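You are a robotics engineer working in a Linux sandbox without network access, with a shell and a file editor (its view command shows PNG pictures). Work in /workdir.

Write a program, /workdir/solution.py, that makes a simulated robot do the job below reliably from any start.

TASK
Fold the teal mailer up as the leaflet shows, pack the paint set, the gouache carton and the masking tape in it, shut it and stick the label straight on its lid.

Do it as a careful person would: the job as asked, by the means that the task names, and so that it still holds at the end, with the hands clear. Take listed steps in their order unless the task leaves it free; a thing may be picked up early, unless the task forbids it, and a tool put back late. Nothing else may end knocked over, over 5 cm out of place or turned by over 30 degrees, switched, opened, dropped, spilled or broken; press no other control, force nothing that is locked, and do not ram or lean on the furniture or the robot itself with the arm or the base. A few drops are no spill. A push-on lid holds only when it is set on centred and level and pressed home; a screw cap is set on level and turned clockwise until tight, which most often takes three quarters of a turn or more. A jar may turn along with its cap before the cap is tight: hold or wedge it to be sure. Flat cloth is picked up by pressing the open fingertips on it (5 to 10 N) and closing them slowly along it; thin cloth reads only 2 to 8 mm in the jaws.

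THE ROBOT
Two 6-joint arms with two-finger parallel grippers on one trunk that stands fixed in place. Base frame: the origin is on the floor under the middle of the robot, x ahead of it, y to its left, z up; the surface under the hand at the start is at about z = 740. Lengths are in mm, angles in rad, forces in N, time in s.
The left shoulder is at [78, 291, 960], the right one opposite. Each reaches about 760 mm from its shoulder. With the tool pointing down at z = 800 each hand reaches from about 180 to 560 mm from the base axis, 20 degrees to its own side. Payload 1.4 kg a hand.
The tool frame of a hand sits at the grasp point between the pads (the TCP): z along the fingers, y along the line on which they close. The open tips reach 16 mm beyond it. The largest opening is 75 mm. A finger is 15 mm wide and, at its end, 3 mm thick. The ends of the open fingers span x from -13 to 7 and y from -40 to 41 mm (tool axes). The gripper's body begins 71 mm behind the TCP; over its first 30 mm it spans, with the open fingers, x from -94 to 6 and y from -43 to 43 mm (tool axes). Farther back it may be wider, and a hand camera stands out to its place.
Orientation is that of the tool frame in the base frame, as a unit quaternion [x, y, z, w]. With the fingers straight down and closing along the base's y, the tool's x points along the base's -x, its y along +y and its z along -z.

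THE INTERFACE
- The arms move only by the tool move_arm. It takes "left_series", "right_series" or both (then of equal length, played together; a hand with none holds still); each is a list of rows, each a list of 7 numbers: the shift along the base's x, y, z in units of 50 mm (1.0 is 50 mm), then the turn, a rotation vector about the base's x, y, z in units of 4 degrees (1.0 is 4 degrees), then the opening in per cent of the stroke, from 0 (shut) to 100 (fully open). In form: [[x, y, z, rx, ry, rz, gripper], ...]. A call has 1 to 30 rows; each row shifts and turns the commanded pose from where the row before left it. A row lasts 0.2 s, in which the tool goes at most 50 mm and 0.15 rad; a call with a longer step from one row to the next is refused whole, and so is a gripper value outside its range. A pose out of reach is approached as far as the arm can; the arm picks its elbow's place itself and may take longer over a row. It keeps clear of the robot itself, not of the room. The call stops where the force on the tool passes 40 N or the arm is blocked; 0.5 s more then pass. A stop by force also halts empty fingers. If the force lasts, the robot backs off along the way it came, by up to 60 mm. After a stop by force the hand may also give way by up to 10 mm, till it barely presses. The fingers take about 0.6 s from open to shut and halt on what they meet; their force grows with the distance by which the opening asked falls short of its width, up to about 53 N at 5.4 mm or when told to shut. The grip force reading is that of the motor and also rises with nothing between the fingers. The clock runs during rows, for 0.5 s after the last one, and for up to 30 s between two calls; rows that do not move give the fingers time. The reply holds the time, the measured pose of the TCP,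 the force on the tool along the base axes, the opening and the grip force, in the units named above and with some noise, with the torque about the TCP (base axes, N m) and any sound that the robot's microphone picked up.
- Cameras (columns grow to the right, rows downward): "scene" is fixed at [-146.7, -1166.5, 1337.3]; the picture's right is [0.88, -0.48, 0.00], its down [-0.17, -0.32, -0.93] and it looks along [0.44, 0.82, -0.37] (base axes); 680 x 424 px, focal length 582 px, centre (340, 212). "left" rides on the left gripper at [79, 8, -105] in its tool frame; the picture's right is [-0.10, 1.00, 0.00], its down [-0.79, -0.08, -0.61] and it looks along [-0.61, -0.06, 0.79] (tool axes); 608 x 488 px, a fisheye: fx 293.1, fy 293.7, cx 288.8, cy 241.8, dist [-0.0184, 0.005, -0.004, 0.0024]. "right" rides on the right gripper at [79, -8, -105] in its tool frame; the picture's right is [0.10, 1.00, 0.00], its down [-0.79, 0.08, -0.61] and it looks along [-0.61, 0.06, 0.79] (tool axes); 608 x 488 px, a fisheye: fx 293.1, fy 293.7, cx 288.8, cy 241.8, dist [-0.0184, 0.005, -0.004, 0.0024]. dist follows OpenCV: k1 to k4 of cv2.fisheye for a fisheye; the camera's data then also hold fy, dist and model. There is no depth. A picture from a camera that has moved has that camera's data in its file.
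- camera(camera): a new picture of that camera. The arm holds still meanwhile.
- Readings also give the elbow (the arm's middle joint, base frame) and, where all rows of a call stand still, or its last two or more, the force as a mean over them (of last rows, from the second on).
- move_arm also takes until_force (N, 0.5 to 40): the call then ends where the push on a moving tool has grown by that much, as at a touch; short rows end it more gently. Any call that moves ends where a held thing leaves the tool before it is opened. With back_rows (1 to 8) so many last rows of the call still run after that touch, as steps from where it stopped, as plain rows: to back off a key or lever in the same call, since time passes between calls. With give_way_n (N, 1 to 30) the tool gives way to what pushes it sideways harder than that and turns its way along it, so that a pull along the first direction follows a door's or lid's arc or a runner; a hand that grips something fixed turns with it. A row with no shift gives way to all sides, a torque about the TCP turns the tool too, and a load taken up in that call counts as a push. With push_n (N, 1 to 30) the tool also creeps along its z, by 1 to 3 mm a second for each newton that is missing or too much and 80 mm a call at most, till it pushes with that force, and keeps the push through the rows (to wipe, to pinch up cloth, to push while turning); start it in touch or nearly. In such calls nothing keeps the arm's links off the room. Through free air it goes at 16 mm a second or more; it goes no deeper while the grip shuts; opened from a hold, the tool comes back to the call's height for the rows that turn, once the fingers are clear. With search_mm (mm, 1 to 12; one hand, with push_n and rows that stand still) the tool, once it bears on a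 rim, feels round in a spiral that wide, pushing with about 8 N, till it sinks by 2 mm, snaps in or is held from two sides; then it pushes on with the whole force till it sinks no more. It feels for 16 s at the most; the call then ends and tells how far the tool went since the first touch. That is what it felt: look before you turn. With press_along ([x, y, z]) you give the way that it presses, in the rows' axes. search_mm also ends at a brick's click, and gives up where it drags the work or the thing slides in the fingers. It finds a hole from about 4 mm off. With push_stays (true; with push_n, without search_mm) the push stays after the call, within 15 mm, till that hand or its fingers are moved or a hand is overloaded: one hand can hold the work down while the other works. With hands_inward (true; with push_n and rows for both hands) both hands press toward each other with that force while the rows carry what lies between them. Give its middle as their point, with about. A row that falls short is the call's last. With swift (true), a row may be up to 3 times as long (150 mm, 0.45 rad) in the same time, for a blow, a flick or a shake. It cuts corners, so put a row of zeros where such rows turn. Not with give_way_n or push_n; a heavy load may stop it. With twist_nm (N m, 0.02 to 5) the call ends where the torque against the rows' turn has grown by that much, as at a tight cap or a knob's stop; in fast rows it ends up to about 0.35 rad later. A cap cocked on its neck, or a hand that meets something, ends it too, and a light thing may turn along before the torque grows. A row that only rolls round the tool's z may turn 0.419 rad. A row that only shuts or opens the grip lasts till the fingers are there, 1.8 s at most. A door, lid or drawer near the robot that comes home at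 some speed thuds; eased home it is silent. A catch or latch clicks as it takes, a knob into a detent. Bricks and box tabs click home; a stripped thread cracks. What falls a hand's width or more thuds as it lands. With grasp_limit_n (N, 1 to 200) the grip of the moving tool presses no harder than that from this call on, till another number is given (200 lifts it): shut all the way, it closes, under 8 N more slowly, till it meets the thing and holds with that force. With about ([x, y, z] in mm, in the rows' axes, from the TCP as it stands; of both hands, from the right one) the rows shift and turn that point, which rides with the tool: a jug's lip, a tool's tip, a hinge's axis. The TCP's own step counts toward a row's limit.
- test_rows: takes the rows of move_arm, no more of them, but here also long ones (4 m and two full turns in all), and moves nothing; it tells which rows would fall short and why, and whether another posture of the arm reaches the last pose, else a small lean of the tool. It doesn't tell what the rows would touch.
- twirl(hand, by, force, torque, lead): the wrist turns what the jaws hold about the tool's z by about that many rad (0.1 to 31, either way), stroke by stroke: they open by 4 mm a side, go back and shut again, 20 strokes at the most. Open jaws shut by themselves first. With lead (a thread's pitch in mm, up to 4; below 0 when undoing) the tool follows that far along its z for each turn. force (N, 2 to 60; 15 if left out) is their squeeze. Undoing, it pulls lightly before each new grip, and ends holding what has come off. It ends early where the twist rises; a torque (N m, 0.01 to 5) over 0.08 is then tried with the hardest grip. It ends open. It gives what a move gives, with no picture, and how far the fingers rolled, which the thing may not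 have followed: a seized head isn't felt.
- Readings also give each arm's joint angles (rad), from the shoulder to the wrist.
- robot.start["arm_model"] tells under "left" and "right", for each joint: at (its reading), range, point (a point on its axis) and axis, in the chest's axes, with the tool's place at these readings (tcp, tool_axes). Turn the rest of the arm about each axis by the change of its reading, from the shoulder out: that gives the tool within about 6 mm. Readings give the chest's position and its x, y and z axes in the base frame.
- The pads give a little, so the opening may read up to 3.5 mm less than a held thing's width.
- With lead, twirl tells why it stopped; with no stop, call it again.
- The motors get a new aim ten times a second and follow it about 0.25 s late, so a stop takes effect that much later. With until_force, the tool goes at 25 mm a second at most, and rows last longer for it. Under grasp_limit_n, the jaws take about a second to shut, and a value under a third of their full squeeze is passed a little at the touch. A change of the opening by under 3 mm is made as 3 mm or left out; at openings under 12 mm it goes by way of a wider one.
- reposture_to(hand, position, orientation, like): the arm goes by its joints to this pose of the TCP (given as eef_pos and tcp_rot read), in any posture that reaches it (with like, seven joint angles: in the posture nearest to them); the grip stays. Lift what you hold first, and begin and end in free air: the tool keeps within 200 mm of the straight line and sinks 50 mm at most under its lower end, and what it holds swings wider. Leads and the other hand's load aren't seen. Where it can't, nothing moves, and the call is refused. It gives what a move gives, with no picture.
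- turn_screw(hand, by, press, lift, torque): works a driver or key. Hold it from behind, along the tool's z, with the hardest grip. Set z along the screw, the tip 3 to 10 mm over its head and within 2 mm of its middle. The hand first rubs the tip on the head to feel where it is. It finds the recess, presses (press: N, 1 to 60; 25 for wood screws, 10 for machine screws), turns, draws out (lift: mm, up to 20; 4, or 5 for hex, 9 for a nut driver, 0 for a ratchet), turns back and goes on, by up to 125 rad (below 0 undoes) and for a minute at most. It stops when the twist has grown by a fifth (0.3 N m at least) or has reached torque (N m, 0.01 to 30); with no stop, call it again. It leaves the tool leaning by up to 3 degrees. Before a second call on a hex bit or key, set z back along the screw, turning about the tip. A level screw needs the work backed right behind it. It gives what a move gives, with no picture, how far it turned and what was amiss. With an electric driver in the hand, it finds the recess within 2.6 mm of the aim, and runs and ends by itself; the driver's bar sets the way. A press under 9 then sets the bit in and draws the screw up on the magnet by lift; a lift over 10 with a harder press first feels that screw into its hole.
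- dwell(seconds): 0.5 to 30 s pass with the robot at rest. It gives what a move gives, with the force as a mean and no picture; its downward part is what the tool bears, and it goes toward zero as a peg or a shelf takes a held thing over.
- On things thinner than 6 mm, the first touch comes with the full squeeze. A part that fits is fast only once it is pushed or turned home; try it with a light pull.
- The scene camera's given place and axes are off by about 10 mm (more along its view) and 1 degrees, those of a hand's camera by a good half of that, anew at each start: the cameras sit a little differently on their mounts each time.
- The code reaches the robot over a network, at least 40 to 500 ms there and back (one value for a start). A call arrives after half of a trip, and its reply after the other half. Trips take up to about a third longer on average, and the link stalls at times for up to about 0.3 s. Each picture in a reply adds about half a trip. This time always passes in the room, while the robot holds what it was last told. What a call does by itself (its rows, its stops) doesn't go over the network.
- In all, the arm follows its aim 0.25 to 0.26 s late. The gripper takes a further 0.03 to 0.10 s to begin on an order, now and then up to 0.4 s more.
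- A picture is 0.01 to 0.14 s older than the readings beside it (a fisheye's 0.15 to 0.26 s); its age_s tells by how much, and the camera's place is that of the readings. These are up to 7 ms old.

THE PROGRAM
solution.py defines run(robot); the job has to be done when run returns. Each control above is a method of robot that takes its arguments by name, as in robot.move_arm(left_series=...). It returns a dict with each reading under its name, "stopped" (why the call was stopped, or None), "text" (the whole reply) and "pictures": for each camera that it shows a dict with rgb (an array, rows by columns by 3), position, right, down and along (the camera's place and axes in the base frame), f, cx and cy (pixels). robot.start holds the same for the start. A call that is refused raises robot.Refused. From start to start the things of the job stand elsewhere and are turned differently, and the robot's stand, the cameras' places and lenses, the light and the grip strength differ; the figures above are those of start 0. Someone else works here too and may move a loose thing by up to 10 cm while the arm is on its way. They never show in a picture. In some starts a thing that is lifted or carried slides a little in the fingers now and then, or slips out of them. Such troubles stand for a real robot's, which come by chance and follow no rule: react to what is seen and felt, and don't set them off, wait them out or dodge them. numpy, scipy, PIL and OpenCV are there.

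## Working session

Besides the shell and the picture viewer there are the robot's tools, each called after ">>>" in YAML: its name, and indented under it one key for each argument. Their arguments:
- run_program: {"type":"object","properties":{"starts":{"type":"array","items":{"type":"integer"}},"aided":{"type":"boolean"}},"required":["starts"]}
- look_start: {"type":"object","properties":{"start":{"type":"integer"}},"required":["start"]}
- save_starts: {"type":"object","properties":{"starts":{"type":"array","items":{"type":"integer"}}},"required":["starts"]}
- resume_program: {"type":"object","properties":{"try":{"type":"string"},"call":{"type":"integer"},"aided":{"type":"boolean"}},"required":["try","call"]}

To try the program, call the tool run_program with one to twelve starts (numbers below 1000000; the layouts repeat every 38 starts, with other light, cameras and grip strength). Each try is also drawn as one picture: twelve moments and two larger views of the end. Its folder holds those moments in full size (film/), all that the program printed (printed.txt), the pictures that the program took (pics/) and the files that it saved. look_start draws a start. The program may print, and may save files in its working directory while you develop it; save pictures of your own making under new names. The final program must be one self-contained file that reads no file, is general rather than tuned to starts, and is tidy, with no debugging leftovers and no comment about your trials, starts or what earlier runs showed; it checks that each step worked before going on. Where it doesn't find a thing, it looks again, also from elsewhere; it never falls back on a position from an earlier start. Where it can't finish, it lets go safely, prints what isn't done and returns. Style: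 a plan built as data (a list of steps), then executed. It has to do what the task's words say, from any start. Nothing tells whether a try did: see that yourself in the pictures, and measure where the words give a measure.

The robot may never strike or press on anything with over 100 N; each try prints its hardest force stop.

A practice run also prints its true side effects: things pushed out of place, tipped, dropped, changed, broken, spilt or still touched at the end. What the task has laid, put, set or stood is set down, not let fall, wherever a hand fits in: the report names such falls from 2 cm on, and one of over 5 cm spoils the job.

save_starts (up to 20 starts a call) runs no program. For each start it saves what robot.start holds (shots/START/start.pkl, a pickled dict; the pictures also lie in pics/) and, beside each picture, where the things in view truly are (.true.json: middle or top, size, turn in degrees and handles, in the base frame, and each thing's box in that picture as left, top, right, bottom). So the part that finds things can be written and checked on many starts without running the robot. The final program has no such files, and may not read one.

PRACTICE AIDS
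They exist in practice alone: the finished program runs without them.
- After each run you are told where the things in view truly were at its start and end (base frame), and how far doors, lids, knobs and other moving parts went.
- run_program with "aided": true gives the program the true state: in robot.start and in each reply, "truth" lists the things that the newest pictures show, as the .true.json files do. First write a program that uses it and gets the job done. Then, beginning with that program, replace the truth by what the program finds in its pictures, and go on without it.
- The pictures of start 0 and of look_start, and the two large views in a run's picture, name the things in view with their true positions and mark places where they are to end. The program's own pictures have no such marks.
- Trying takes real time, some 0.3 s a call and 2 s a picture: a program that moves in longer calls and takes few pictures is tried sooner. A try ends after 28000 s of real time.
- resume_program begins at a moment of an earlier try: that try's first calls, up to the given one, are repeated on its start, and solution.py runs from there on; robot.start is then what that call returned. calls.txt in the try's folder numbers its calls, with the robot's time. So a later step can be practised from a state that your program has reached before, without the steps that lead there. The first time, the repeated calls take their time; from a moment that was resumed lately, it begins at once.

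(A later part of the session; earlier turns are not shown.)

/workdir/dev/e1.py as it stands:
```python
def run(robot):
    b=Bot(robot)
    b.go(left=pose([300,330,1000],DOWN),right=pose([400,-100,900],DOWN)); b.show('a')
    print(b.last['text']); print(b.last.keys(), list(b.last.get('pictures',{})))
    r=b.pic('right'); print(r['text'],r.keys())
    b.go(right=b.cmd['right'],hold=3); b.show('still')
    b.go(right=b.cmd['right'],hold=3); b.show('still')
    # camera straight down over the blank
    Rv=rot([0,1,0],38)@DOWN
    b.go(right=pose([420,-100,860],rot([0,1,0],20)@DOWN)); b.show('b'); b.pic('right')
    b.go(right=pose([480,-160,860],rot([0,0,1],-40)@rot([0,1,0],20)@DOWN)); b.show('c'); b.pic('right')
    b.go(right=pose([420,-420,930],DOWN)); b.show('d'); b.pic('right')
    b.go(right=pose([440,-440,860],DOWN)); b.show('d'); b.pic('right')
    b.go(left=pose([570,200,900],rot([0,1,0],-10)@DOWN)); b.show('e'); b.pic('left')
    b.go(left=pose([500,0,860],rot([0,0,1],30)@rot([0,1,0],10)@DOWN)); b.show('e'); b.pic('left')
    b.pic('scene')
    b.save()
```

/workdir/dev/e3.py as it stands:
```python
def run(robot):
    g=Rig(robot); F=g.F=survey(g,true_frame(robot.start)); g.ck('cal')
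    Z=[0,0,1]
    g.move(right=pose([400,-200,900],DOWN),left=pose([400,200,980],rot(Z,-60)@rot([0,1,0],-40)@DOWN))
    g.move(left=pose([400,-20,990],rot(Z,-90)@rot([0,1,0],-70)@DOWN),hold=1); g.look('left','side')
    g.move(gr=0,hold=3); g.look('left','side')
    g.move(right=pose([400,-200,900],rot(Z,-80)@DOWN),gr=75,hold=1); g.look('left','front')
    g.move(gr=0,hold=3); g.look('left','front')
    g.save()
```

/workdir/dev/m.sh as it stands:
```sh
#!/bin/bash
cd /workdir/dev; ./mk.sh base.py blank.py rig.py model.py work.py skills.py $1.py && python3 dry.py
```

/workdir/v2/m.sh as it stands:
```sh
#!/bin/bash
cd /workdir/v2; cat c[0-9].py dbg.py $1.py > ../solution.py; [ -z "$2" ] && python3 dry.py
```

```bash
cd /workdir/v3 && ls; ls ../runs | tail -15; cat m.sh d.sh w.sh u.sh; wc -l [cde][0-9].py
```

```text
aside.py
c1.py
c2.py
c3.py
c4.py
d.sh
d1.py
d2.py
dbg.py
dry.py
drypatch.py
e1.py
e2.py
e3.py
ed.py
f.sh
m.sh
off.py
p.py
room.py
t.sh
u.sh
w.sh
x1.py
x2.py
150_start48
150_start64
150_start9
151_start12
151_start14
151_start17
151_start18
151_start19
151_start20
151_start23
151_start24
151_start28
151_start29
151_start47
151_start86
#!/bin/bash
# m.sh 'python lines' : builds the instrumented solution
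cd /workdir/v3; (cat [cde][0-9].py dbg.py; echo "$1"; [ -n "$2" ] && cat $2.py) > ../solution.py; python3 -m py_compile ../solution.py
#!/bin/bash
python3 dry.py $1 | tail -3 | cut -c1-250; sed -n "/STEP${2:-0} /,\$p" /tmp/dry/$1/trace.txt | grep "GAP\|JOI\|BODY\|TROU\|STEP\|${3:-XXX}" | sed 's/ [LR] .*|//; s/# STEP\([0-9]*\).*/S\1/' | tr -s ' \n' ' ' | cut -c1-1800; echo
#!/bin/bash
# w.sh RUN : warnings by step
for d in /workdir/runs/$1*; do echo -n "${d##*_start}: "; grep -o "STEP[0-9]*\|GAP[-0-9/]*\|[lr]JOINT[0-9]\|[lr]BODY[-0-9]*\|HALT[0-9]*\|SHORT\| STOP " $d/trace.txt | tr -d ' ' | uniq | tr '\n' ' ' | sed 's/STEP/S/g' | sed -E ':a; s/S[0-9]+ (S[0-9]+ )/\1/; ta' | cut -c1-${W:-400}; echo; done
#!/bin/bash
./t.sh "$@" | sed 's/# STEP\([0-9]*\)[^#]*/#S\1 /; s/ *$//' | cut -c1-${W:-150} | grep -v '|$' | tr '\n' ';'; echo
  165 c1.py
  358 c2.py
  254 c3.py
   51 c4.py
   89 d1.py
  151 d2.py
  139 e1.py
  518 e2.py
  280 e3.py
 2005 total
```

```bash
cd /workdir/v3 && cat e3.py
```

```text
# ---------------------------------------------------------------- packing and shutting

PLACES = {'gouache carton': (1, 0), 'paint set': (-27, -12), 'masking tape': (43, -12)}


def in_tray(job, thing):
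    """Where in the mailer's frame one of the goods lies, if it lies in the tray."""
    p = apply(inv(job.mailer.frame), thing.frame[:3, 3])
    return p if (np.abs(p[:2]) < [85, 56]).all() else None


def is_packed(job, name):
    """Looks whether one of the goods lies in the tray."""
    thing = job.goods[name]
    if in_tray(job, thing) is not None and not any(spy(job, thing, job.sight(arm, 'lid'), BOARD) for arm in job.rig.arms[::-1]):
        search(job, job.rig.left, [thing])
    return in_tray(job, thing) is not None


def pack(job, name):
    """Sets one of the goods in the tray; the carton is then pushed up to the back wall."""
    thing, (_, hand) = job.goods[name], job.hands(1)
    job.stand_by(job.rig.right)
    grip = pick(job, thing, PACKING_GRIPS)
    R, porch = aim(0, grip[0], 180), np.array([-230, -20, 48])
    hand.work_with(TIP)
    hand.go(porch, R, back=0)
    job.sight(job.rig.right, 'lid')
    put(job, thing, job.mailer.frame @ pose([*PLACES[name], BOARD]), grip, 74, 7)
    if name == 'gouache carton':
        R = turn(X, 12) @ aim(0, 12, 180)
        hand.go(np.array([0, -24, 80]), R, back=0, grip=0)
        hand.move(([0, -24, 12], R), step=12)
        hand.move(([0, 22, 12], R), step=5, rest=2)
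        hand.move(([0, -22, 14], R), ([0, -22, 90], R), step=12)
    hand.go(porch + 60 * Z, R, back=0)


def astray(job, name):
    """The shift that takes a packed thing from under a wing, or the carton out of the others' way; zero if none is needed."""
    thing = job.goods[name]
    p = in_tray(job, thing)
    if p is None:
        return ZERO
    beyond, before = abs(p[0]) + thing.size[0] / 2 - 69, (41 - p[1]) * (name == 'gouache carton')
    return np.array([-np.sign(p[0]) * beyond * (beyond > 8), before * (before > 7), 0])


def settle(job, name):
    """Drags a packed thing by its top to where it is out of the way."""
    thing, (_, hand), shift, R = job.goods[name], job.hands(1), astray(job, name), turn(X, 12) @ aim(0, 12, 180)
    p = np.r_[in_tray(job, thing)[:2], BOARD + thing.size[2]] - 19 * X * thing.round
    hand.press(p, R, -3 * Z)
    hand.move((p + shift, R, 2 * unit(shift) - 4 * Z), step=3, rest=2)
    hand.move((p + shift, R), (p + shift + 80 * Z, R), step=12)
    job.stand_by(hand.arm)
    is_packed(job, name)


def is_shut(job):
    job.sight(job.rig.right, 'lid')
    return job.mailer.angles['lid'] > 86


def on_lid(angle, r=None, force=0):
    """A fingertip on the lid's outer face, for the hand that comes from -x."""
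    r = r or np.interp(angle, [-35, 0, 60], [101, 94, 70])
    p, n, _ = spot('lid', {'back': 90, 'lid': angle}, r, np.interp(angle, [-30, 30], [-30, -20]))
    R = turn(X, np.interp(angle, [-30, 20], [12, 0])) @ aim(0, np.interp(angle, [-30, 60], [42, 38]), 180)
    return p - n * np.interp(angle, [-35, 0, 50, 80], [13, 7, 3, 0]), R, n * force


def tuck_flap(job, hand, helper):
    """One hand brings the lid down while the other steers the flap in behind the front wall."""
    R = turn(X, 35) @ aim(0, 30, 180)

    def tucking(lid, flap, r):
        p, n, _ = spot('flap', {'back': 90, 'lid': lid, 'flap': flap}, r, 10)
        return {hand: on_lid(lid, 70, 1), helper: (p - 3 * n, R, n)}

    helper.go(np.array([10, -72, 42]), R, 110, grip=0)
    helper.move(([10, -62, 42], R), step=5, rest=1)
    hand.move(*[on_lid(angle, force=1) for angle in np.linspace(min(job.mailer.angles['lid'], 40), 40, 7)], step=12)
    together([{hand: on_lid(angle, 70, 1)} for angle in (48, 56)])
    hand.wait(2)
    helper.move(([10, -80, 46], R), ([10, -80, 100], R), step=10)
    together([tucking(*stop) for stop in ((58, 88, 30), (60, 106, 30), (65, 110, 29), (70, 108, 26), (75, 104, 20))])
    helper.move((helper.goal()[0] + [0, -25, 8], R))
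    helper.withdraw(50)


def shut_lid(job):
    """The right hand presses the lid home; the flap is tucked in first, unless it is in already."""
    (_, hand), (_, helper), angles = job.hands(-1), job.hands(1), job.mailer.angles
    job.stand_by(helper.arm)
    p, axes, _ = on_lid(min(angles['lid'], 45))
    hand.go(p + 14 * Y, axes, 200, back=70, grip=0)
    if angles['lid'] < 69:
        tuck_flap(job, hand, helper)
    for force, seconds in (3, 0.4), (7, 0.4), (12, 5):
        hand.move(on_lid(90, 80, force), step=4, rest=round(seconds * 5))
    hand.move(*[on_lid(angle, 80) for angle in (90, 80, 65, 50)], step=6)
    hand.withdraw(60)
    job.stand_by(helper.arm)
    angles.update(back=91, lid=90, flap=89)


# ---------------------------------------------------------------- the label

LID_TOP = 56.5
LABEL_DROOP = np.array([-3.5, -1, 0])       # how far the held label seems to be displaced, because it bends


def on_tab(bend, slant, side):
    """The pinch on one corner of the label's free end, bent up by an angle; also the way along that corner."""
    along = turn(X, -bend) @ Y
    z = bearing(90 + slant)
    x = side * np.cross(Z, z)
    return np.array([side * 26, -11, 0]) - 12 * along, turn(X, -bend) @ np.c_[x, np.cross(z, x), z], along


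def best_pinch(job):
    """The bend, the slant and the corner (1 right, -1 left) that suit the right arm at the feeder and at the lid."""
    def merit(bend, slant, side):
        poses = []
        for frame, angle, twist in (job.label.frame, bend, 12), (shifted(job.mailer.frame, Z * LID_TOP), 33, 0):
            p, R, along = on_tab(angle, slant, side)
            hand = Hand(job.rig, job.rig.right, Place(frame))
            poses += [hand.pose(p - along * back, turn(along, -side * twist) @ R) for back in (0, 30)]
        room = min(*map(off_trunk, poses), 15)
        return min(job.rig.right.leeway(*poses), 0.25) + room / 200 - bend / 250 - abs(slant - 30) / 800 + side / 15

    options = [(bend, slant, 1) for bend in (28, 36, 44) for slant in (0, 10, 20, 35, 45)] + [(36, -20, -1), (36, -8, -1)]
    return max(options, key=lambda option: merit(*option))


def peel_label(job):
    """Pinches one corner of the label and twists it till the label comes off; gives the slant and the corner."""
    rig, arm, label = job.rig, job.rig.right, job.label
    d, arm.grip = label.frame[:3, 3] - shoulder(arm), 0
    tilt = np.interp(norm(d[:2]), [330, 520], [0, 25])
    rig.cross(arm, pose(label.frame[:3, 3] + [30 - 1.6 * tilt, -55, 105 + tilt], aim(heading(d), 8 + tilt, 180)), 200)
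    if not spy(job, label, rig.look(arm)):
        search(job, arm, [label])
    (bend, slant, side), hand = best_pinch(job), Hand(rig, arm, Place(label.frame))
    p, R, along = on_tab(bend, slant, side)
    hand.go(p - along * 35, turn(along, -side * 9) @ R, 110, back=0, grip=44)
    for twist in 9, 13, 17, 21:
        twisted = turn(along, -side * twist) @ R
        hand.move((p, twisted), step=8, rest=2)
        hand.move((p, twisted), grip=0, rest=6, grasp_limit_n=200)
        too_deep = arm.width > 2
        if not too_deep:
            hand.move((p + 26 * Z, twisted), step=6, rest=2)
            if hand.tip()[2] > p[2] + 19:
                hand.move((p + 60 * Z, R), step=8, rest=1)
                return slant, side
            hand.move((p, twisted), step=8)
        hand.move((p, twisted), grip=min(arm.width + 20, OPEN), rest=3)
        p = p - 8 * along * too_deep
    raise Trouble('the label does not come off')


def is_labelled(job):
    """Looks whether the label is on the lid."""
    picture = job.sight(job.rig.left)
    frame = find_thing(picture, job.label, LID_TOP, lambda x, y: norm(job.mailer.frame[:2, 3] - [x, y]) < 50)
    return frame is not None


def label_error(job, side, slope):
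    """The level motion that would let the held label, once flat, lie straight in the middle of the lid."""
    picture, tip = job.rig.look(job.rig.left), apply(job.rig.right.now(), TIP)
    job.mailer.locate(picture, ())
    shown = np.array([(-40, -33, 0), (-40, 33, 0), (40, 33, 0), (40, -24, 0), (20, -33, 0)]) * [side, 1, 1]
    expected = pose(tip, job.mailer.frame[:3, :3] @ turn(X, -slope)) @ pose(-on_tab(0, 0, side)[0])
    fits = [fit_outline(picture, hull, shown, expected, (15, 15, 0, 6, 6, 15)) for hull in patches(picture, 'white')]
    seen, _ = min(fits + [(expected, 5)], key=lambda fit: fit[1] + 9 * (not agree(fit[0], expected, 35, 35)))
    flat = on_table(*tip[:2], heading(seen[:3, 0] + np.cross(seen[:3, 1], Z))) @ pose(apply(inv(seen), tip) * [-1, -1, 0])
    return job.mailer.frame @ pose(LABEL_DROOP) @ inv(flat)


def stick_label(job):
    """The right hand lays the label on the lid and sets it straight; the left one looks on and then presses it down."""
    rig, (_, helper), bend, low = job.rig, job.hands(1), 33, 13
    slant, side = job.label_grip = job.label_grip or peel_label(job)
    job.sight(rig.left, 'lid')
    lid = Place(shifted(job.mailer.frame, Z * LID_TOP))
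    hand, upright = Hand(rig, rig.right, lid), aim(11 * (side - 1), 35, 180)
    pinch, R = on_tab(0, slant, side)[0], on_tab(bend, slant, side)[1]

    def at(slope, up):
        return pinch + [0, 40 * (1 - cos(slope)), 56 * sin(slope) + up], R

    def press(x, y, force, hop):
        """Hops over the lid, which may spring up meanwhile, and presses on one place."""
        here, there = helper.goal()[0], np.array([x, y, LID_TOP + 3])
        helper.move((here, upright), *[([*p[:2], max(p[2], LID_TOP + hop)], upright) for p in (here, there)],
                    (there + 12 * Z, upright), (there, upright, -Z), (there, upright, -force * Z), step=12, rest=3)

    def straighten(slope, up, slack, tries):
        for _ in range(tries):
            error = label_error(job, side, slope)
            if agree(error @ lid.frame, lid.frame, slack, slack / 2):
                break
            lid.frame = error @ lid.frame
            hand.move(at(slope + 6, up + 2), at(slope, up), step=3, rest=1)

    hand.go(*at(bend, 27), 140, back=0)
    helper.go(np.array([10 * side - 75, 7 - 17 * side, 185]), lean(0, 0), back=0, grip=0)
    straighten(bend, 27, 2.5, 3)
    hand.move(at(bend, 14), at(bend, 8), at(22, 6), at(low, 3), step=3, rest=1)
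    straighten(low, 3, 4, 2)
    helper.go(np.array([-50, 18, 110]), upright, back=0)
    for x, y in (-24 * side, 18), (0, 22):
        press(x, y, 6, 20)
    p, job.label_grip = hand.goal()[0], None
    hand.move((p + 2 * Z, R), grip=10, rest=4)
    hand.move((p + 2 * Z - 48 * R[:, 2], R), step=4)
    hand.move((p - 70 * R[:, 2] + 70 * X, R))
    job.park(hand.arm)
    for x, y, force in (0, -20, 8), (26, 20, 6), (26, -20, 6), (0, 0, 6), (-26, 20, 6), (-26, -20, 6), (0, -30, 12):
        press(x, y, force, 45)
    helper.withdraw(60)


# ---------------------------------------------------------------- the plan

Step = namedtuple('Step', 'words done act args tries vital', defaults=((), 3, True))

PLAN = [
    Step('calibrate the arms', lambda job: job.calibrated, calibrate, tries=2),
    Step('look round', lambda job: job.room is not None, look_round, tries=2),
    Step('set the goods out of the way', lambda job: not in_the_way(job), set_aside, tries=7),
    Step('lay the blank sideways', lambda job: is_at(job, 'sideways'), carry_blank, tries=12),
    Step('raise the front wall', front_stands, raise_front, tries=5),
    Step('raise the back wall', back_stands, raise_back, tries=5),
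    Step('turn the mailer to face the robot', lambda job: is_at(job, 'facing'), turn_to_face),
    Step('fold the right ears in', ears_in, fold_ears, [1]),
    Step('fold the left ears in', ears_in, fold_ears, [-1]),
    Step('raise and roll the right wall', wall_rolled, roll_wall, [1]),
    Step('click the right wall home', lambda job, side: job.rig.clicks > 0, latch_wall, [1]),
    Step('raise and roll the left wall', wall_rolled, roll_wall, [-1]),
    Step('click the left wall home', lambda job, side: job.rig.clicks > 0, latch_wall, [-1]),
    Step('bring the tray to the middle', lambda job: is_at(job, 'closing'), move_tray),
    Step('fold the right wing', wing_in, fold_wing, [1]),
    Step('fold the left wing', wing_in, fold_wing, [-1]),
    Step('fold the tuck flap', lambda job: job.mailer.angles['flap'] > 78, fold_flap),
    *[step for name in PLACES for step in (
        Step(f'pack the {name}', is_packed, pack, [name], tries=5),
        Step(f'settle the {name}', lambda job, name: not astray(job, name).any(), settle, [name], tries=2, vital=False))],
    Step('shut the lid', is_shut, shut_lid, tries=4),
    Step('stick the label on', is_labelled, stick_label, tries=3),
    Step('see that the lid stays shut', is_shut, shut_lid),
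]


def carry_out(job, step):
    """Acts till a step is seen to be done, or its tries are used up."""
    for tries_left in range(step.tries, -1, -1):
        try:
            if step.done(job, *step.args):
                return True
            if tries_left:
                step.act(job, *step.args)
        except (Trouble, job.rig.robot.Refused) as trouble:
            print(f'{step.words}: {trouble}')
            job.let_go()
    return False


def run(robot):
    job = Job(robot)
    for k, step in enumerate(PLAN):
        if not carry_out(job, step) and step.vital:
            print('Not done:', '; '.join(step.words for step in PLAN[k:]))
            break
    job.let_go()
```

```bash
cd /workdir/v3 && cat c2.py
```

```text
# ---------------------------------------------------------------- the arms

JOINTS = [0, 1, 3, 4, 5, 6]                                     # the readings that belong to real joints
STIFFNESS = np.array([80, 80, 80, 10, 10, 10]) * 1000.0         # of the motors, N mm a radian
FLEX = np.array([0.14, 0.14, 0.14, 0.07, 0.07, 0.02])           # unread give, as a share of the motors' give
STICTION = np.radians([0.14, 0.33, 0.27, 0.25, 0.24, 0.16])     # how far a moving joint trails its command
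TIP = np.array([-2.0, 0.0, 15.0])                               # the middle of the shut fingertips, tool axes
OPEN = 75.0


class Arm:
    """One arm: its fitted kinematics, its latest readings and what it was last told."""

    def __init__(self, start, name):
        self.name, self.side = name, 1 if name == 'left' else -1
        model = start['arm_model'][name]
        chest = pose(start['chest position'], np.array(start['chest axes']).T)
        self.rest = np.array(model['at'])[JOINTS]
        self.limits = np.array(model['range'])[JOINTS].T
        self.points = apply(chest, model['point'])[JOINTS]
        self.axes = np.array([unit(chest[:3, :3] @ model['axis'][j]) for j in JOINTS])
        self.tool = chest @ pose(model['tcp'], Rotation.from_matrix(np.array(model['tool_axes']).T).as_matrix())
        self.read(start)
        self.given_mount = inv(self.reading) @ Picture(start['pictures'][name]).pose
        self.trim, self.lead = np.zeros(6), np.zeros(6)
        self.point, self.grip, self.holding, self.adrift = TIP, min(self.width, OPEN), False, False
        self.forget_commands()
        self.adopt(np.zeros(18))

    def read(self, reply):
        axes = Rotation.from_quat(reply[self.name + '_tcp_rot']).as_matrix()
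        self.reading = pose(reply[self.name + '_eef_pos'], axes)
        self.q = np.array(reply[self.name + '_joint angles'])[JOINTS]
        self.width = reply[self.name + '_grip_width']

    def forget_commands(self):
        self.sent, self.target = self.reading, self.q
        self.push, self.bend = ZERO, np.zeros(6)

    def adopt(self, fit):
        """Takes on joint offsets (6), a shift and a turn of the whole arm (6) and of its camera (6)."""
        self.fit, self.offsets = fit, np.radians(fit[:6])
        self.stand = shifted(about(self.points[0], from_rotvec(np.radians(fit[9:12]))), fit[6:9])
        self.mount = nudged(self.given_mount, fit[12:])
        self.least_elbow = 0.24 + math.sqrt(abs(fit[6]) + 2) / 8       # the fit does not hold for a straighter arm

    def nominal(self, q):
        """The tool pose, joint points and joint axes that the controller reckons with."""
        T, points, axes = np.eye(4), [], []
        for point, axis, angle in zip(self.points, self.axes, q - self.rest):
            points.append(apply(T, point))
            axes.append(T[:3, :3] @ axis)
            T = T @ about(point, from_rotvec(axis * angle))
        return T @ self.tool, np.array(points), np.array(axes)

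    def actual(self, q):
        """The real tool pose at these readings, with the offsets and the sag, and its Jacobian."""
        T, points, axes = self.nominal(q)
        places = np.array([points[1:3].mean(0), points[2:4].mean(0), points[4], apply(T, [-35, 0, -110])])
        weights = np.array([12, 12, 4.4, 11]) * (np.array([1, 2, 3, 5]) >= np.arange(6)[:, None])
        moments = np.cross(weights @ places - weights.sum(1)[:, None] * points, -Z)
        T, points, axes = self.nominal(q + self.offsets + (moments * axes).sum(1) * FLEX / STIFFNESS)
        return self.stand @ T, np.r_[np.cross(axes, T[:3, 3] - points).T, axes.T]

    def solve(self, T, q):
        """Joint angles near q that bring the real tool to T, and the distance left; the turn yields before the place."""
        low, high = self.limits[0] + 0.03, self.limits[1] - 0.03
        low[2], scale = self.least_elbow, np.repeat([1, 40], 3)
        for _ in range(50):
            now, J = self.actual(q)
            error, J = np.concatenate(difference(T, now)) * scale, J * scale[:, None]
            if norm(error) < 0.02:
                break
            for _ in range(2):
                step = np.linalg.solve(J.T @ J + 25 * np.eye(6), J.T @ error)
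                J = J * ~((q <= low) & (step < 0) | (q >= high) & (step > 0))
            if np.abs(step).max() < 1e-4:
                break
            q = np.clip(q + step * min(1, 0.4 / np.abs(step).max()), low, high)
        return q, norm(error)

    def leeway(self, *poses):
        """How far the joints stay from their limits at these poses; below zero if one is out of reach."""
        return min(-left / 30 if left > 0.3 else min(*(q - self.limits[0]), *(self.limits[1] - q), q[2] - self.least_elbow)
                   for q, left in (self.solve(T, self.rest) for T in poses))

    def loaded(self):
        """The joint readings with the give that the present load adds to them unread."""
        return self.q + FLEX * (self.q - self.target - self.bend)

    def now(self):
        return self.actual(self.loaded())[0]

    def goal(self):
        return self.actual(self.target)[0]

    def point_jacobian(self, q):
        T, J = self.actual(q)
        return J[:3] + np.cross(J[3:].T, T[:3, :3] @ self.point).T

    def give(self):
        """The compliance at the working point, mm a newton, in base axes."""
        J = self.point_jacobian(self.target)
        return J * (1 + FLEX) / STIFFNESS @ J.T

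    def command(self, q, push):
        """The pose to ask for so that the joints end at q while the working point pushes with this force."""
        bend = self.point_jacobian(q).T @ push * (1 + FLEX) / STIFFNESS
        self.lead = np.clip(self.lead + (q + bend - self.target - self.bend) / 0.002, -1, 1)
        self.target, self.bend, self.push = q, bend, push
        return self.nominal(np.clip(q + bend + self.trim + STICTION * self.lead, self.limits[0] + 0.01, self.limits[1] - 0.01))[0]

    def postures(self, way):
        """A way's stops with joint angles in place of the poses."""
        q, found, self.history = self.target, [], []
        for T, push, grip in way:
            q, left = self.solve(T, q)
            if left > 15:
                raise Trouble(f'the {self.name} hand cannot reach {T[:3, 3].round()}')
            found.append((q, push, grip))
        return found

    def row(self, q, push, grip):
        """One row of move_arm toward these joint angles."""
        self.history.append((self.sent, self.target, self.bend, self.push))
        (d, w), self.grip = difference(self.command(q, push), self.sent), grip
        if norm(d) < 0.1 and norm(w) < 1e-3:
            d = w = ZERO
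        d, w = capped(d, 49.5), capped(w, 0.148)
        self.sent = pose(self.sent[:3, 3] + d, from_rotvec(w) @ self.sent[:3, :3])
        return [float(v) for v in (*d / 50, *np.degrees(w) / 4, 100 * self.grip / OPEN)]

    def fall_short(self, row, distance):
        """Takes in that a call has ended this far short of one of its rows; gives how much of the way is left."""
        wanted, aimed = self.goal(), [state[0] for state in self.history[1:]] + [self.sent]
        before, self.target, self.bend, self.push = self.history[row - 1]
        length = norm(difference(aimed[row - 1], before)[0])
        self.sent, self.adrift = blend(aimed[row - 1], before, min(1, distance / (length + 0.01))), True
        return norm(difference(wanted, self.goal())[0])


def rows_needed(A, f, B, g, step):
    """How many rows take a tool from pose A and push f to B and g; it slows down where it comes into touch."""
    d, w = difference(B, A)
    most = (min(step, 3.5), 0.13, 1) if g.any() and not f.any() else (step, min(0.13, step / 120), 3)
    return max(1, math.ceil(max(norm(v) / m for v, m in zip((d, w, g - f), most)) - 0.01))


class Rig:
    """Both arms and their cameras."""

    def __init__(self, robot):
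        self.robot, self.clicks = robot, 0
        self.left, self.right = self.arms = [Arm(robot.start, name) for name in ('left', 'right')]

    def move(self, ways, step=30, rest=0, **options):
        """Plays ways {arm: [(pose, push, opening), ...]} together, step mm a row, then stands for some rows."""
        stops = {arm: [(arm.goal(), arm.push, arm.grip)] + way for arm, way in ways.items()}
        dense = {arm: [] for arm in ways}
        for k in range(1, max(map(len, stops.values()))):
            legs = {arm: (way[min(k, len(way)) - 1], way[min(k, len(way) - 1)]) for arm, way in stops.items()}
            n = max(rows_needed(*first[:2], *last[:2], step) for first, last in legs.values())
            for arm, ((A, f, u), (B, g, v)) in legs.items():
                dense[arm] += [(blend(A, B, t), f + (g - f) * t, u + (v - u) * t) for t in np.arange(1, n + 1) / n]
        self.play({arm: way + way[-1:] * rest for arm, way in dense.items()}, options)

    def play(self, ways, options):
        """Sends ways with one stop a row. A panel that springs out of open jaws halts both arms; they go on from there."""
        while any(ways.values()):
            standing = {arm: [(arm.goal(), arm.push, arm.grip)] for arm in self.arms}
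            postures = {arm: arm.postures(way[:30]) for arm, way in ways.items()}
            halt = self.send({arm.name + '_series': [arm.row(*stop) for stop in way] for arm, way in postures.items()}, options)
            if halt:
                self.move({**standing, **{arm: [way[halt - 1]] for arm, way in ways.items()}}, step=10)
            ways = {arm: way[halt or 30:] for arm, way in ways.items()}

    def send(self, rows, options):
        """Plays rows; gives the number of the row in which a harmless halt came, if one did."""
        reply = self.robot.move_arm(**rows, **options)
        stopped, self.clicks = reply['stopped'], self.clicks + reply['text'].count('click')
        for arm in self.arms:
            before = arm.reading
            arm.read(reply)
            if stopped:
                arm.forget_commands()
                arm.sent, arm.adrift = arm.reading if arm.name + '_series' in rows else before, True
        halt = re.search(r'row (\d+) \((\w+) hand\): the held thing left', stopped or '')
        if halt and not getattr(self, halt[2]).holding:
            return int(halt[1])
        if stopped:
            raise Trouble(stopped)
        short = re.search(r'(\w+) hand out of reach\D*(\d+)(?:.*?short by ([\d.]+) mm)?', reply['text'])
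        if short and max(arm.fall_short(int(short[2]), float(short[3] or 0) * (arm.name == short[1]))
                         for arm in self.arms if arm.name + '_series' in rows) > 12:
            raise Trouble(f'the {short[1]} arm is held back by the robot itself')

    def travel(self, arm, poses):
        """Takes a free hand straight through these poses, turning it as its joints allow."""
        way, q = [], arm.target
        for T in poses:
            goal = arm.solve(T, arm.rest)[0]
            start = arm.actual(q)[0]
            d, w = difference(arm.actual(goal)[0], start)
            n = math.ceil(max(norm(d) / 36, norm(w) / 0.11, np.abs(goal - q).max() / 0.15, 0.1))
            for t in np.arange(1, n + 1) / n:
                between = q + (goal - q) * t
                straight = pose(start[:3, 3] + d * t, arm.actual(between)[0][:3, :3])
                way.append((arm.actual(arm.solve(straight, between)[0])[0], ZERO, arm.grip))
            q = goal
        self.move({arm: way}, step=42, rest=1)
        if arm.adrift:
            self.anchor(arm)

    def cross(self, arm, end, over=0):
        """Takes a free hand up to a height over the table, across, and down to a pose."""
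        z = max(arm.goal()[2, 3], end[2, 3], TABLE + over)
        self.travel(arm, [shifted(T, Z * (z - T[2, 3])) for T in (arm.goal(), end)] + [end])

    def anchor(self, arm):
        """After a stop the commanded pose is only roughly known; this sets it outright."""
        try:
            arm.read(self.robot.reposture_to(
                hand=arm.name, position=arm.sent[:3, 3].tolist(), like=np.insert(arm.q, 2, 0).tolist(),
                orientation=Rotation.from_matrix(arm.sent[:3, :3]).as_quat().tolist()))
            arm.adrift = False
        except self.robot.Refused:
            pass

    def look(self, arm):
        picture = Picture(self.robot.camera(camera=arm.name)['pictures'][arm.name])
        picture.pose = arm.now() @ arm.mount
        return picture


class Hand:
    """An arm that works in the frame of a thing; with mirror -1 that frame's x is read the other way round."""

    def __init__(self, rig, arm, thing, mirror=1):
        self.rig, self.arm, self.thing = rig, arm, thing
        self.flip, self.flip_tool = np.diag([mirror, 1.0, 1.0]), np.diag([1.0, mirror, 1.0])
        self.work_with(TIP)

    def work_with(self, point):
        """Makes this point of the tool the one that places and pushes refer to."""
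        self.point, self.arm.point = np.array(point, float), self.flip_tool @ point

    def axes(self):
        return self.thing.frame[:3, :3] @ self.flip

    def pose(self, p, R):
        return pose(self.thing.frame[:3, 3] + self.axes() @ (p - R @ self.point), self.axes() @ R @ self.flip_tool)

    def local(self, T):
        """The working point and the tool axes of a tool pose."""
        R = self.axes().T @ T[:3, :3] @ self.flip_tool
        return self.axes().T @ (T[:3, 3] - self.thing.frame[:3, 3]) + R @ self.point, R

    def tip(self):
        return self.local(self.arm.now())[0]

    def goal(self):
        return self.local(self.arm.goal())

    def way(self, *stops):
        """Stops are (place, tool axes), followed by a push and an opening where these are wanted."""
        def stop(p, R, push=ZERO, grip=self.arm.grip):
            return self.pose(np.array(p, float), R), self.axes() @ push, grip

        return {self.arm: [stop(*s) for s in stops]}

    def move(self, *stops, step=20, rest=0, grip=None, **options):
        if grip is not None:
            self.arm.grip = grip
        self.rig.move(self.way(*stops), step, rest, **options)

    def push(self, force, rest=1, **options):
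        self.move((*self.goal(), np.array(force, float)), rest=rest, **options)

    def wait(self, seconds):
        self.push(self.axes().T @ self.arm.push, rest=round(seconds * 5))

    def go(self, p, R, over=0, back=30, grip=None):
        """Rises to a height, crosses over, and comes in along the fingers."""
        if grip is not None:
            self.arm.grip = grip
        self.rig.cross(self.arm, self.pose(p - R[:, 2] * back, R), over)
        if back:
            self.move((p, R), step=12, rest=1)

    def withdraw(self, distance):
        """Eases off and backs out along the fingers."""
        p, R = self.goal()
        self.move((p, R), (p - R[:, 2] * distance, R), step=15)

    def press(self, p, R, force, over=100):
        """Sets the shut fingertips on a point from above and presses on it."""
        p = np.array(p, float)
        self.work_with(TIP)
        self.go(p + Z * 11, R, over, grip=0)
        self.move((p, R, -Z), (p, R, np.array(force, float)), step=10, rest=1)

    def pinch(self, p, R, opening, widths, over=0, back=45):
        """Shuts the jaws on a wall of the mailer, whose thickness has to lie between two widths."""
        p = np.array(p, float)
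        self.work_with(TIP)
        self.go(p, R, over, back, opening)
        self.move((p, R), grip=0, rest=5, grasp_limit_n=200)
        if not widths[0] <= self.arm.width <= widths[1]:
            raise Trouble(f'the {self.arm.name} jaws shut to {self.arm.width:.1f} mm')

    def let_go(self, opening, distance):
        self.move(self.goal(), step=8)
        self.move(self.goal(), grip=opening, rest=3)
        self.withdraw(distance)

    def shove(self, end):
        """Slides the thing in the jaws over the table."""
        (p, R), start, way = self.goal(), self.thing.frame, []
        for t in np.linspace(0, 1, 5):
            self.thing.frame = blend(start, end, t)
            way += self.way((p, R, -Z))[self.arm]
        self.rig.move({self.arm: way}, step=12, rest=2)

    def stroke(self, stops, force, most, strut=0):
        """Pushes a panel through stops (place, normal, way up the panel, tool axes), as hard as it takes.

        With a strut force the pad bears on the panel's cut edge instead; gives whether it stayed there.
        """
        forces = np.array([force, 0.0])
        for k, (p, *ways, R) in enumerate(stops + stops[-1:] * 4):
            self.move((p, R, (forces - [0, strut]) @ ways), step=(8 if norm(p - self.goal()[0]) < 18 else 12) - 6 * (strut > 0))
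            lag, ways = np.array(ways) @ (p - self.tip()), np.array(ways) @ self.axes().T
            if strut and lag[1] > max(2 * strut, 14):
                return False
            if k >= len(stops) - 1 and (lag[0] < 1.5 or forces[0] == most):
                break
            forces += np.clip(0.8 * np.linalg.solve(ways @ self.arm.give() @ ways.T, lag), -2, 3)
            forces[0] = np.clip(forces[0], 0, most)
            forces[1] = np.clip(forces[1], -0.4 * forces[0], 0.4 * forces[0]) * (not strut)
        return True


def together(steps):
    """Takes hands through steps {hand: (place, tool axes, normal)}; each pushes till it no longer trails along its normal."""
    forces = {hand: ZERO for step in steps for hand in step}
    for step in steps:
        for _ in range(4):
            ways = {hand.arm: hand.way((p, R, forces[hand]))[hand.arm] for hand, (p, R, _) in step.items()}
            next(iter(step)).rig.move(ways, step=5, rest=1)
            lags = {hand: p - hand.tip() for hand, (p, _, _) in step.items()}
            for hand, lag in lags.items():
                more = 0.7 * np.linalg.solve(hand.axes().T @ hand.arm.give() @ hand.axes(), lag)
                forces[hand] = capped(forces[hand] + capped(more, 2), 8)
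            worst = max(lags[hand] @ normal for hand, (_, _, normal) in step.items())
            if worst < 2:
                break
        if worst > 12:
            raise Trouble('a panel is caught')
```

```bash
cd /workdir/v3 && cat e1.py; sed -n '/STEP23 /,$p' ../runs/151_start12/trace.txt | cut -c1-210 | head -60
```

```text
# ---------------------------------------------------------------- the job

class Job:
    """All that is known about the robot and the things."""

    def __init__(self, robot):
        self.rig, self.mailer = Rig(robot), Mailer()
        self.goods = {thing.name: thing for thing in (
            Thing('gouache carton', (92, 28, 22), 0, 'blue', 8), Thing('paint set', (72, 54, 21), 3, 'red', 22),
            Thing('masking tape', (50, 50, 19), 25, 'yellow', 8))}
        self.label, self.label_grip = Thing('label', (80, 66, 0), 0, 'white'), None
        self.calibrated, self.room, self.stations, self.work_area, self.aside = False, None, {}, None, {}

    def hands(self, side):
        """The hand on this side of the mailer and the other one, in a frame that has that side at +x."""
        near, far = self.rig.arms[::-side]
        return Hand(self.rig, near, self.mailer, side), Hand(self.rig, far, self.mailer, side)

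    def retire(self, arm, end, over=150):
        if not agree(arm.goal(), end, 25, 5):
            self.rig.travel(arm, [shifted(arm.goal(), Z * max(0, TABLE + over - arm.goal()[2, 3])), end])

    def park(self, arm):
        self.retire(arm, pose([270, arm.side * 330, TABLE + 220], aim(0, 0, 180)))

    def stand_by(self, arm, offset=ZERO):
        """Takes a hand to its side of the mailer, from where its camera looks at it."""
        x, y = np.clip(self.mailer.frame[:2, 3], [320, -110], [430, 110])
        askew = np.interp(arm.side * (yaw_of(self.mailer.frame) + 90), [0, 10, 30], [0, 35, 0])
        arm.grip = 0
        self.retire(arm, pose([x - 30 - askew, y + arm.side * 190, TABLE + 215] + offset, aim(-65 * arm.side, 22, 180)))

    def sight(self, arm, *free):
        """Finds the mailer and the angles of some creases with one hand's camera; gives the picture."""
        for offset in ZERO, np.array([-30, 0, 70]), np.array([20, arm.side * 80, 50]):
            self.stand_by(arm, offset)
            picture = self.rig.look(arm)
            if self.mailer.locate(picture, free):
                return picture
        raise Trouble('the mailer is not to be made out')

    def let_go(self):
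        """Brings both hands to safety, whatever they were doing; goods in the jaws are first set down."""
        for arm in sorted(self.rig.arms, key=lambda arm: arm.push[2] < -5):
            hand = Hand(self.rig, arm, Place(on_table(0, 0, 0)))
            with suppress(Trouble):
                hand.move(hand.local(arm.now()), step=8)
                if arm.holding and arm.width > 15:
                    p, R = hand.goal()
                    hand.move((p * [1, 1, 0] + Z * 8, R), step=5, until_force=8)
            arm.holding = False
            with suppress(Trouble):
                hand.move(hand.goal(), grip=min(arm.width + 25 * (arm.width > arm.grip + 0.6), OPEN), rest=3)
            with suppress(Trouble):
                hand.withdraw(55 * (hand.tip()[2] < 200))
            with suppress(Trouble):
                self.park(arm)


# ---------------------------------------------------------------- getting ready

def calibrate(job):
    """Fits the kinematics of both arms to views of the blank from many postures."""
    rig, mailer, survey = job.rig, job.mailer, Survey(job.rig)

    def view(arm):
        picture = rig.look(arm)
        frame, _, camera = fit_borders(picture, find_blank(picture), {}, (), (15, 3), (30, 20, 12, 6, 3, 2))
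        found, shown = agreement(picture, camera, {}, 2)
        if found > max(70, 0.7 * shown):
            slack = 15 if survey.count(arm) >= 3 else 70
            moved = mailer.frame is None or norm(apply(frame, RIM) - apply(mailer.frame, RIM), axis=1).max() > slack
            mailer.frame = survey.add(arm, camera, frame, moved)

    for arm, other in (rig.arms, rig.arms[::-1]):
        job.park(other)
        for (toward, tilt, camera), (out, inward, up) in SURVEY_VIEWS:
            middle = on_table(400, 0, 0)[:3, 3] if mailer.frame is None else apply(mailer.frame, Y * 40)
            middle[:2] = np.clip(middle[:2], [340, -130], [440, 130])
            way = heading(middle - shoulder(arm))
            rig.travel(arm, [within_reach(arm, pose(middle + bearing(way) * out + bearing(way - 90 * arm.side) * inward + Z * up,
                                                    aim(way - arm.side * toward, tilt, way - arm.side * camera)))])
            view(arm)
        if survey.count(arm) < 6:
            raise Trouble(f'the {arm.name} camera does not show the blank')
        survey.trim(arm)
    job.calibrated = True


def lookouts(arm):
    """Poses from which a hand's camera overlooks its half of the table."""
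    for x, y, z in (290, 120, 290), (280, 340, 290), (290, 550, 290), (400, 450, 270), (410, 230, 270), (410, 60, 270):
        yield pose([x, y * arm.side, TABLE + z], aim(0, 3, 180))


def spy(job, thing, picture, level=0):
    """Looks for one of the goods or for the label on its feeder in a picture."""
    if thing is not job.label:
        frame = find_thing(picture, thing, level, lambda x, y: 120 < x < 760 and -300 < y < 680)
    else:
        frame = find_thing(picture, thing, LABEL_HEIGHT, lambda x, y: 150 < x < 700 and -660 < y < -100)
        if frame is not None:
            frame = max(thing.alike(frame), key=lambda F: F[0, 1])
            label, feeder = (np.median(picture.sample(picture.project(apply(frame, part))[None]))
                             for part in (area(-35, 35, -28, 28), area(-45, 45, 50, 95)))
            frame = frame if feeder < 0.6 * label + 25 else None
    if frame is not None:
        thing.frame = frame
    return frame is not None


def search(job, arm, things, least=0):
    """Looks from one lookout after another till it has seen these things; gives the pictures."""
    pictures, missing, arm.grip = [], set(things), 0
    for T in lookouts(arm):
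        job.rig.cross(arm, T) if not pictures else job.rig.travel(arm, [T])
        pictures.append(job.rig.look(arm))
        missing -= {thing for thing in things if spy(job, thing, pictures[-1])}
        if not missing and len(pictures) >= least:
            return pictures
    raise Trouble('not to be seen: ' + ', '.join(thing.name for thing in missing))


def look_round(job):
    """Maps the table, finds the goods and the label, and chooses the mailer's stations."""
    rig, goods = job.rig, list(job.goods.values())
    pictures = search(job, rig.right, [job.label], 3)
    job.park(rig.right)
    pictures += search(job, rig.left, goods, 3)
    loose = [job.mailer.points()] + [apply(thing.frame, block(*thing.size + 30)) for thing in goods]
    job.room = Room(pictures, loose, apply(job.label.frame, FEEDER))
    job.stations = {name: job.room.station(*needs) for name, needs in
                    (('sideways', SIDEWAYS), ('facing', FACING), ('closing', CLOSING))}
    sideways, facing, _ = job.stations.values()
    disc = block(430, 430, 0, 215)
    job.work_area = Clearance(covered_by(
        np.r_[apply(sideways, np.r_[RIM, disc, area(-40, 50, 260, 315)]), apply(facing, np.r_[disc, area(-255, 0, -60, 90)])]))
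   # STEP23 shut the lid Il=97 Tl=82 Ol=90 fr=89 FEr=90 Or=90 BEl=90 Tr=81 FEl=90 Ir=99 ba=89 Wl=87 li=-34 BEr=90 Wr=87 fl=89 @=(407,3,741,-82,0)
   # SEE -4,1,-0
   # ACT 23 shut_lid
490 L -189,-27,200 e2,0,-2 w0 | 
491 R 77,130,184 e-0,-1,3 w0 | fl=88
492 R 29,143,133 e-1,1,3 w0 | 
493 L -4,-87,65 e1,-0,2 w0 | 
494 L 11,-73,41 e1,-1,-1 w0 | 
495 L 13,-63,42 e3,-1,-0 w0 | 
496 R 19,18,126 e-1,7,6 f0,-1,-1 w0 !li | fr=90 li=31
497 R 17,22,120 e-3,14,13 w0 | ba=91 li=30
498 R 17,19,114 e-3,11,7 f-0,-1,-2 w0 | li=36
499 R 18,11,108 e-2,3,1 f-0,-1,-2 w0 | li=44 @=(407,2,741,-83,0)
500 R 18,9,107 e-2,2,-0 f-0,-2,-2 w0 | li=46 Wr=88
501 R 20,2,100 e-0,2,1 f0,-2,-2 w0 | li=55
502 R 20,2,100 e-0,2,1 f0,-2,-2 w0 | 
503 L 11,-79,100 e1,1,0 w0 | li=52 @=(394,-1,741,-86,0)
504 L 11,-58,90 e1,-2,-3 w0 R 19,9,103 e-1,10,6 w0 !li | Wl=88 li=39 Wr=87 fl=101 @=(393,-1,741,-86,0)
505 L 11,-58,90 e1,-1,-2 f-1,-1,1 w0 R 17,8,102 e-3,9,5 f-0,-1,-1 w0 !li | Wl=87
506 L 10,-59,91 e0,-2,-1 f-1,-1,2 w0 R 16,7,102 e-4,8,5 f-0,-1,-1 w0 !li,fl | li=38 @=(392,-1,741,-87,0)
507 L 10,-59,91 e0,-2,-1 f-1,-1,2 w0 R 17,7,102 e-3,8,5 f0,-2,-1 w0 !li,fl | 
508 L 10,-55,80 e0,-6,-3 f-1,-0,2 w0 R 17,4,101 e-3,7,6 f0,-2,-2 w0 !li | li=41 fl=111 @=(391,-1,741,-87,0)
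509 L 10,-52,80 e-0,-2,-3 f-1,1,2 w0 R 17,4,101 e-3,7,6 f1,-3,-3 w0 !li,fl | li=40 fl=115 @=(390,-1,741,-87,0)
510 L 10,-52,81 e0,-2,-3 f-2,0,3 w0 R 17,4,101 e-3,6,6 f1,-3,-3 w0 !li,fl | fl=116 @=(389,-1,741,-88,0)
511 L 10,-52,81 e-0,-2,-3 f-2,0,3 w0 R 17,4,101 e-3,6,7 f1,-3,-4 w0 !li,fl | 
512 L 8,-52,73 e-2,-3,-1 f-2,0,3 w0 R 17,4,96 e-3,9,7 f1,-3,-5 w0 !li | li=43 fl=122 @=(387,-1,741,-89,0)
513 L 6,-52,70 e-4,-2,-4 f-2,1,3 w0 R 19,-1,94 e-1,4,5 f1,-4,-6 w0 !li,fl | li=44 fl=130 @=(381,-1,741,-91,0)
514 L 7,-50,71 e-3,-0,-3 f-1,2,3 w0 R 19,-2,94 e-1,4,5 f0,-4,-7 w0 !li,fl | fl=133 @=(379,-1,741,-91,0)
515 L 7,-51,71 e-3,-1,-3 f-1,1,3 w0 R 19,-2,94 e-1,4,5 f0,-4,-7 w0 !li,fl | 
516 L 7,-50,69 e-3,2,1 f-1,1,3 w0 R 19,-0,91 e-1,8,8 f-0,-3,-7 w0 !li,fl | li=45 fl=135
517 L 7,-51,67 e-3,1,-1 f-0,2,2 w0 R 19,-0,89 e-1,8,6 f-1,-3,-7 w0 !li | Wl=88 li=47 Wr=88
518 L 7,-51,67 e-3,1,-1 f-0,2,2 w0 R 19,0,89 e-1,9,6 f-1,-3,-7 w0 !li | 
519 L 7,-50,66 e-3,2,-2 f0,2,3 w0 R 18,-0,89 e-2,8,6 f-1,-3,-7 w0 !li | fl=136
520 L 7,-52,65 e-3,2,-0 f0,1,3 w0 R 18,2,87 e-2,12,10 f-1,-3,-7 w0 !li | li=48 fl=135 GAP18/10
521 L 7,-53,64 e-3,1,-1 f0,1,3 w0 R 18,2,87 e-2,12,10 f-1,-3,-7 w0 !li | fl=134 GAP18/8
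522 L 8,-53,64 e-2,1,-1 f1,1,3 w0 R 18,2,87 e-2,12,10 f-1,-3,-7 w0 !li |  GAP18/6
523 L 8,-53,65 e-2,1,-0 f1,0,3 w0 R 17,2,87 e-3,13,10 f-2,-3,-7 w0 !li |  GAP18/5
524 L 6,-60,57 e-1,-7,-8 w0 | li=54 fl=128
525 L 6,-60,56 e-1,-7,-8 w0 | 
526 L -16,-85,100 e3,-4,-3 w0 | Wl=87 li=33 Wr=87 fl=99 @=(361,4,741,-96,0)
527 L -343,-89,203 e-1,2,-2 w0 | Ir=98 li=23 fl=84 @=(334,10,741,-104,0)
528 R 22,-28,65 e-1,1,1 w0 !li,fl | @=(333,11,741,-104,0)
529 R 22,-28,65 e-1,1,1 w0 !li,fl | 
530 R 56,-26,110 e0,-0,1 w0 !fl | 
531 R 312,-179,204 e-0,1,-1 w0 | 
532 R 178,-50,200 e-2,0,-2 w0 | 
   # SEE -1,-4,0 t1.3
   # ACT 23 shut_lid
534 L -174,-69,198 e-0,0,-3 w0 | 
535 R 66,41,189 e0,1,1 w0 | 
536 R 21,38,133 e0,-2,-1 w0 | 
537 L -5,-88,62 e-0,-1,-1 w0 |  lBODY-28
538 L 5,-78,52 e0,-1,3 w0 |  lBODY-32 SHORT
539 L 11,-70,52 e4,-1,6 w0 |  lBODY-31 SHORT
540 R 21,10,121 e1,0,1 f-0,-1,-1 w0 | li=40 @=(332,11,741,-105,0)
541 R 16,15,113 e-4,7,6 w0 | li=42
542 R 17,12,111 e-3,4,4 f-0,-0,-1 w0 | li=44 @=(331,11,741,-105,0)
543 R 17,10,110 e-3,2,3 f-0,-1,-1 w0 | li=45 @=(329,11,741,-106,0)
544 R 17,9,108 e-3,1,1 f-0,-1,-2 w0 | li=46 Wr=88
545 R 18,4,101 e-2,3,2 f0,-1,-1 w0 | li=54
```

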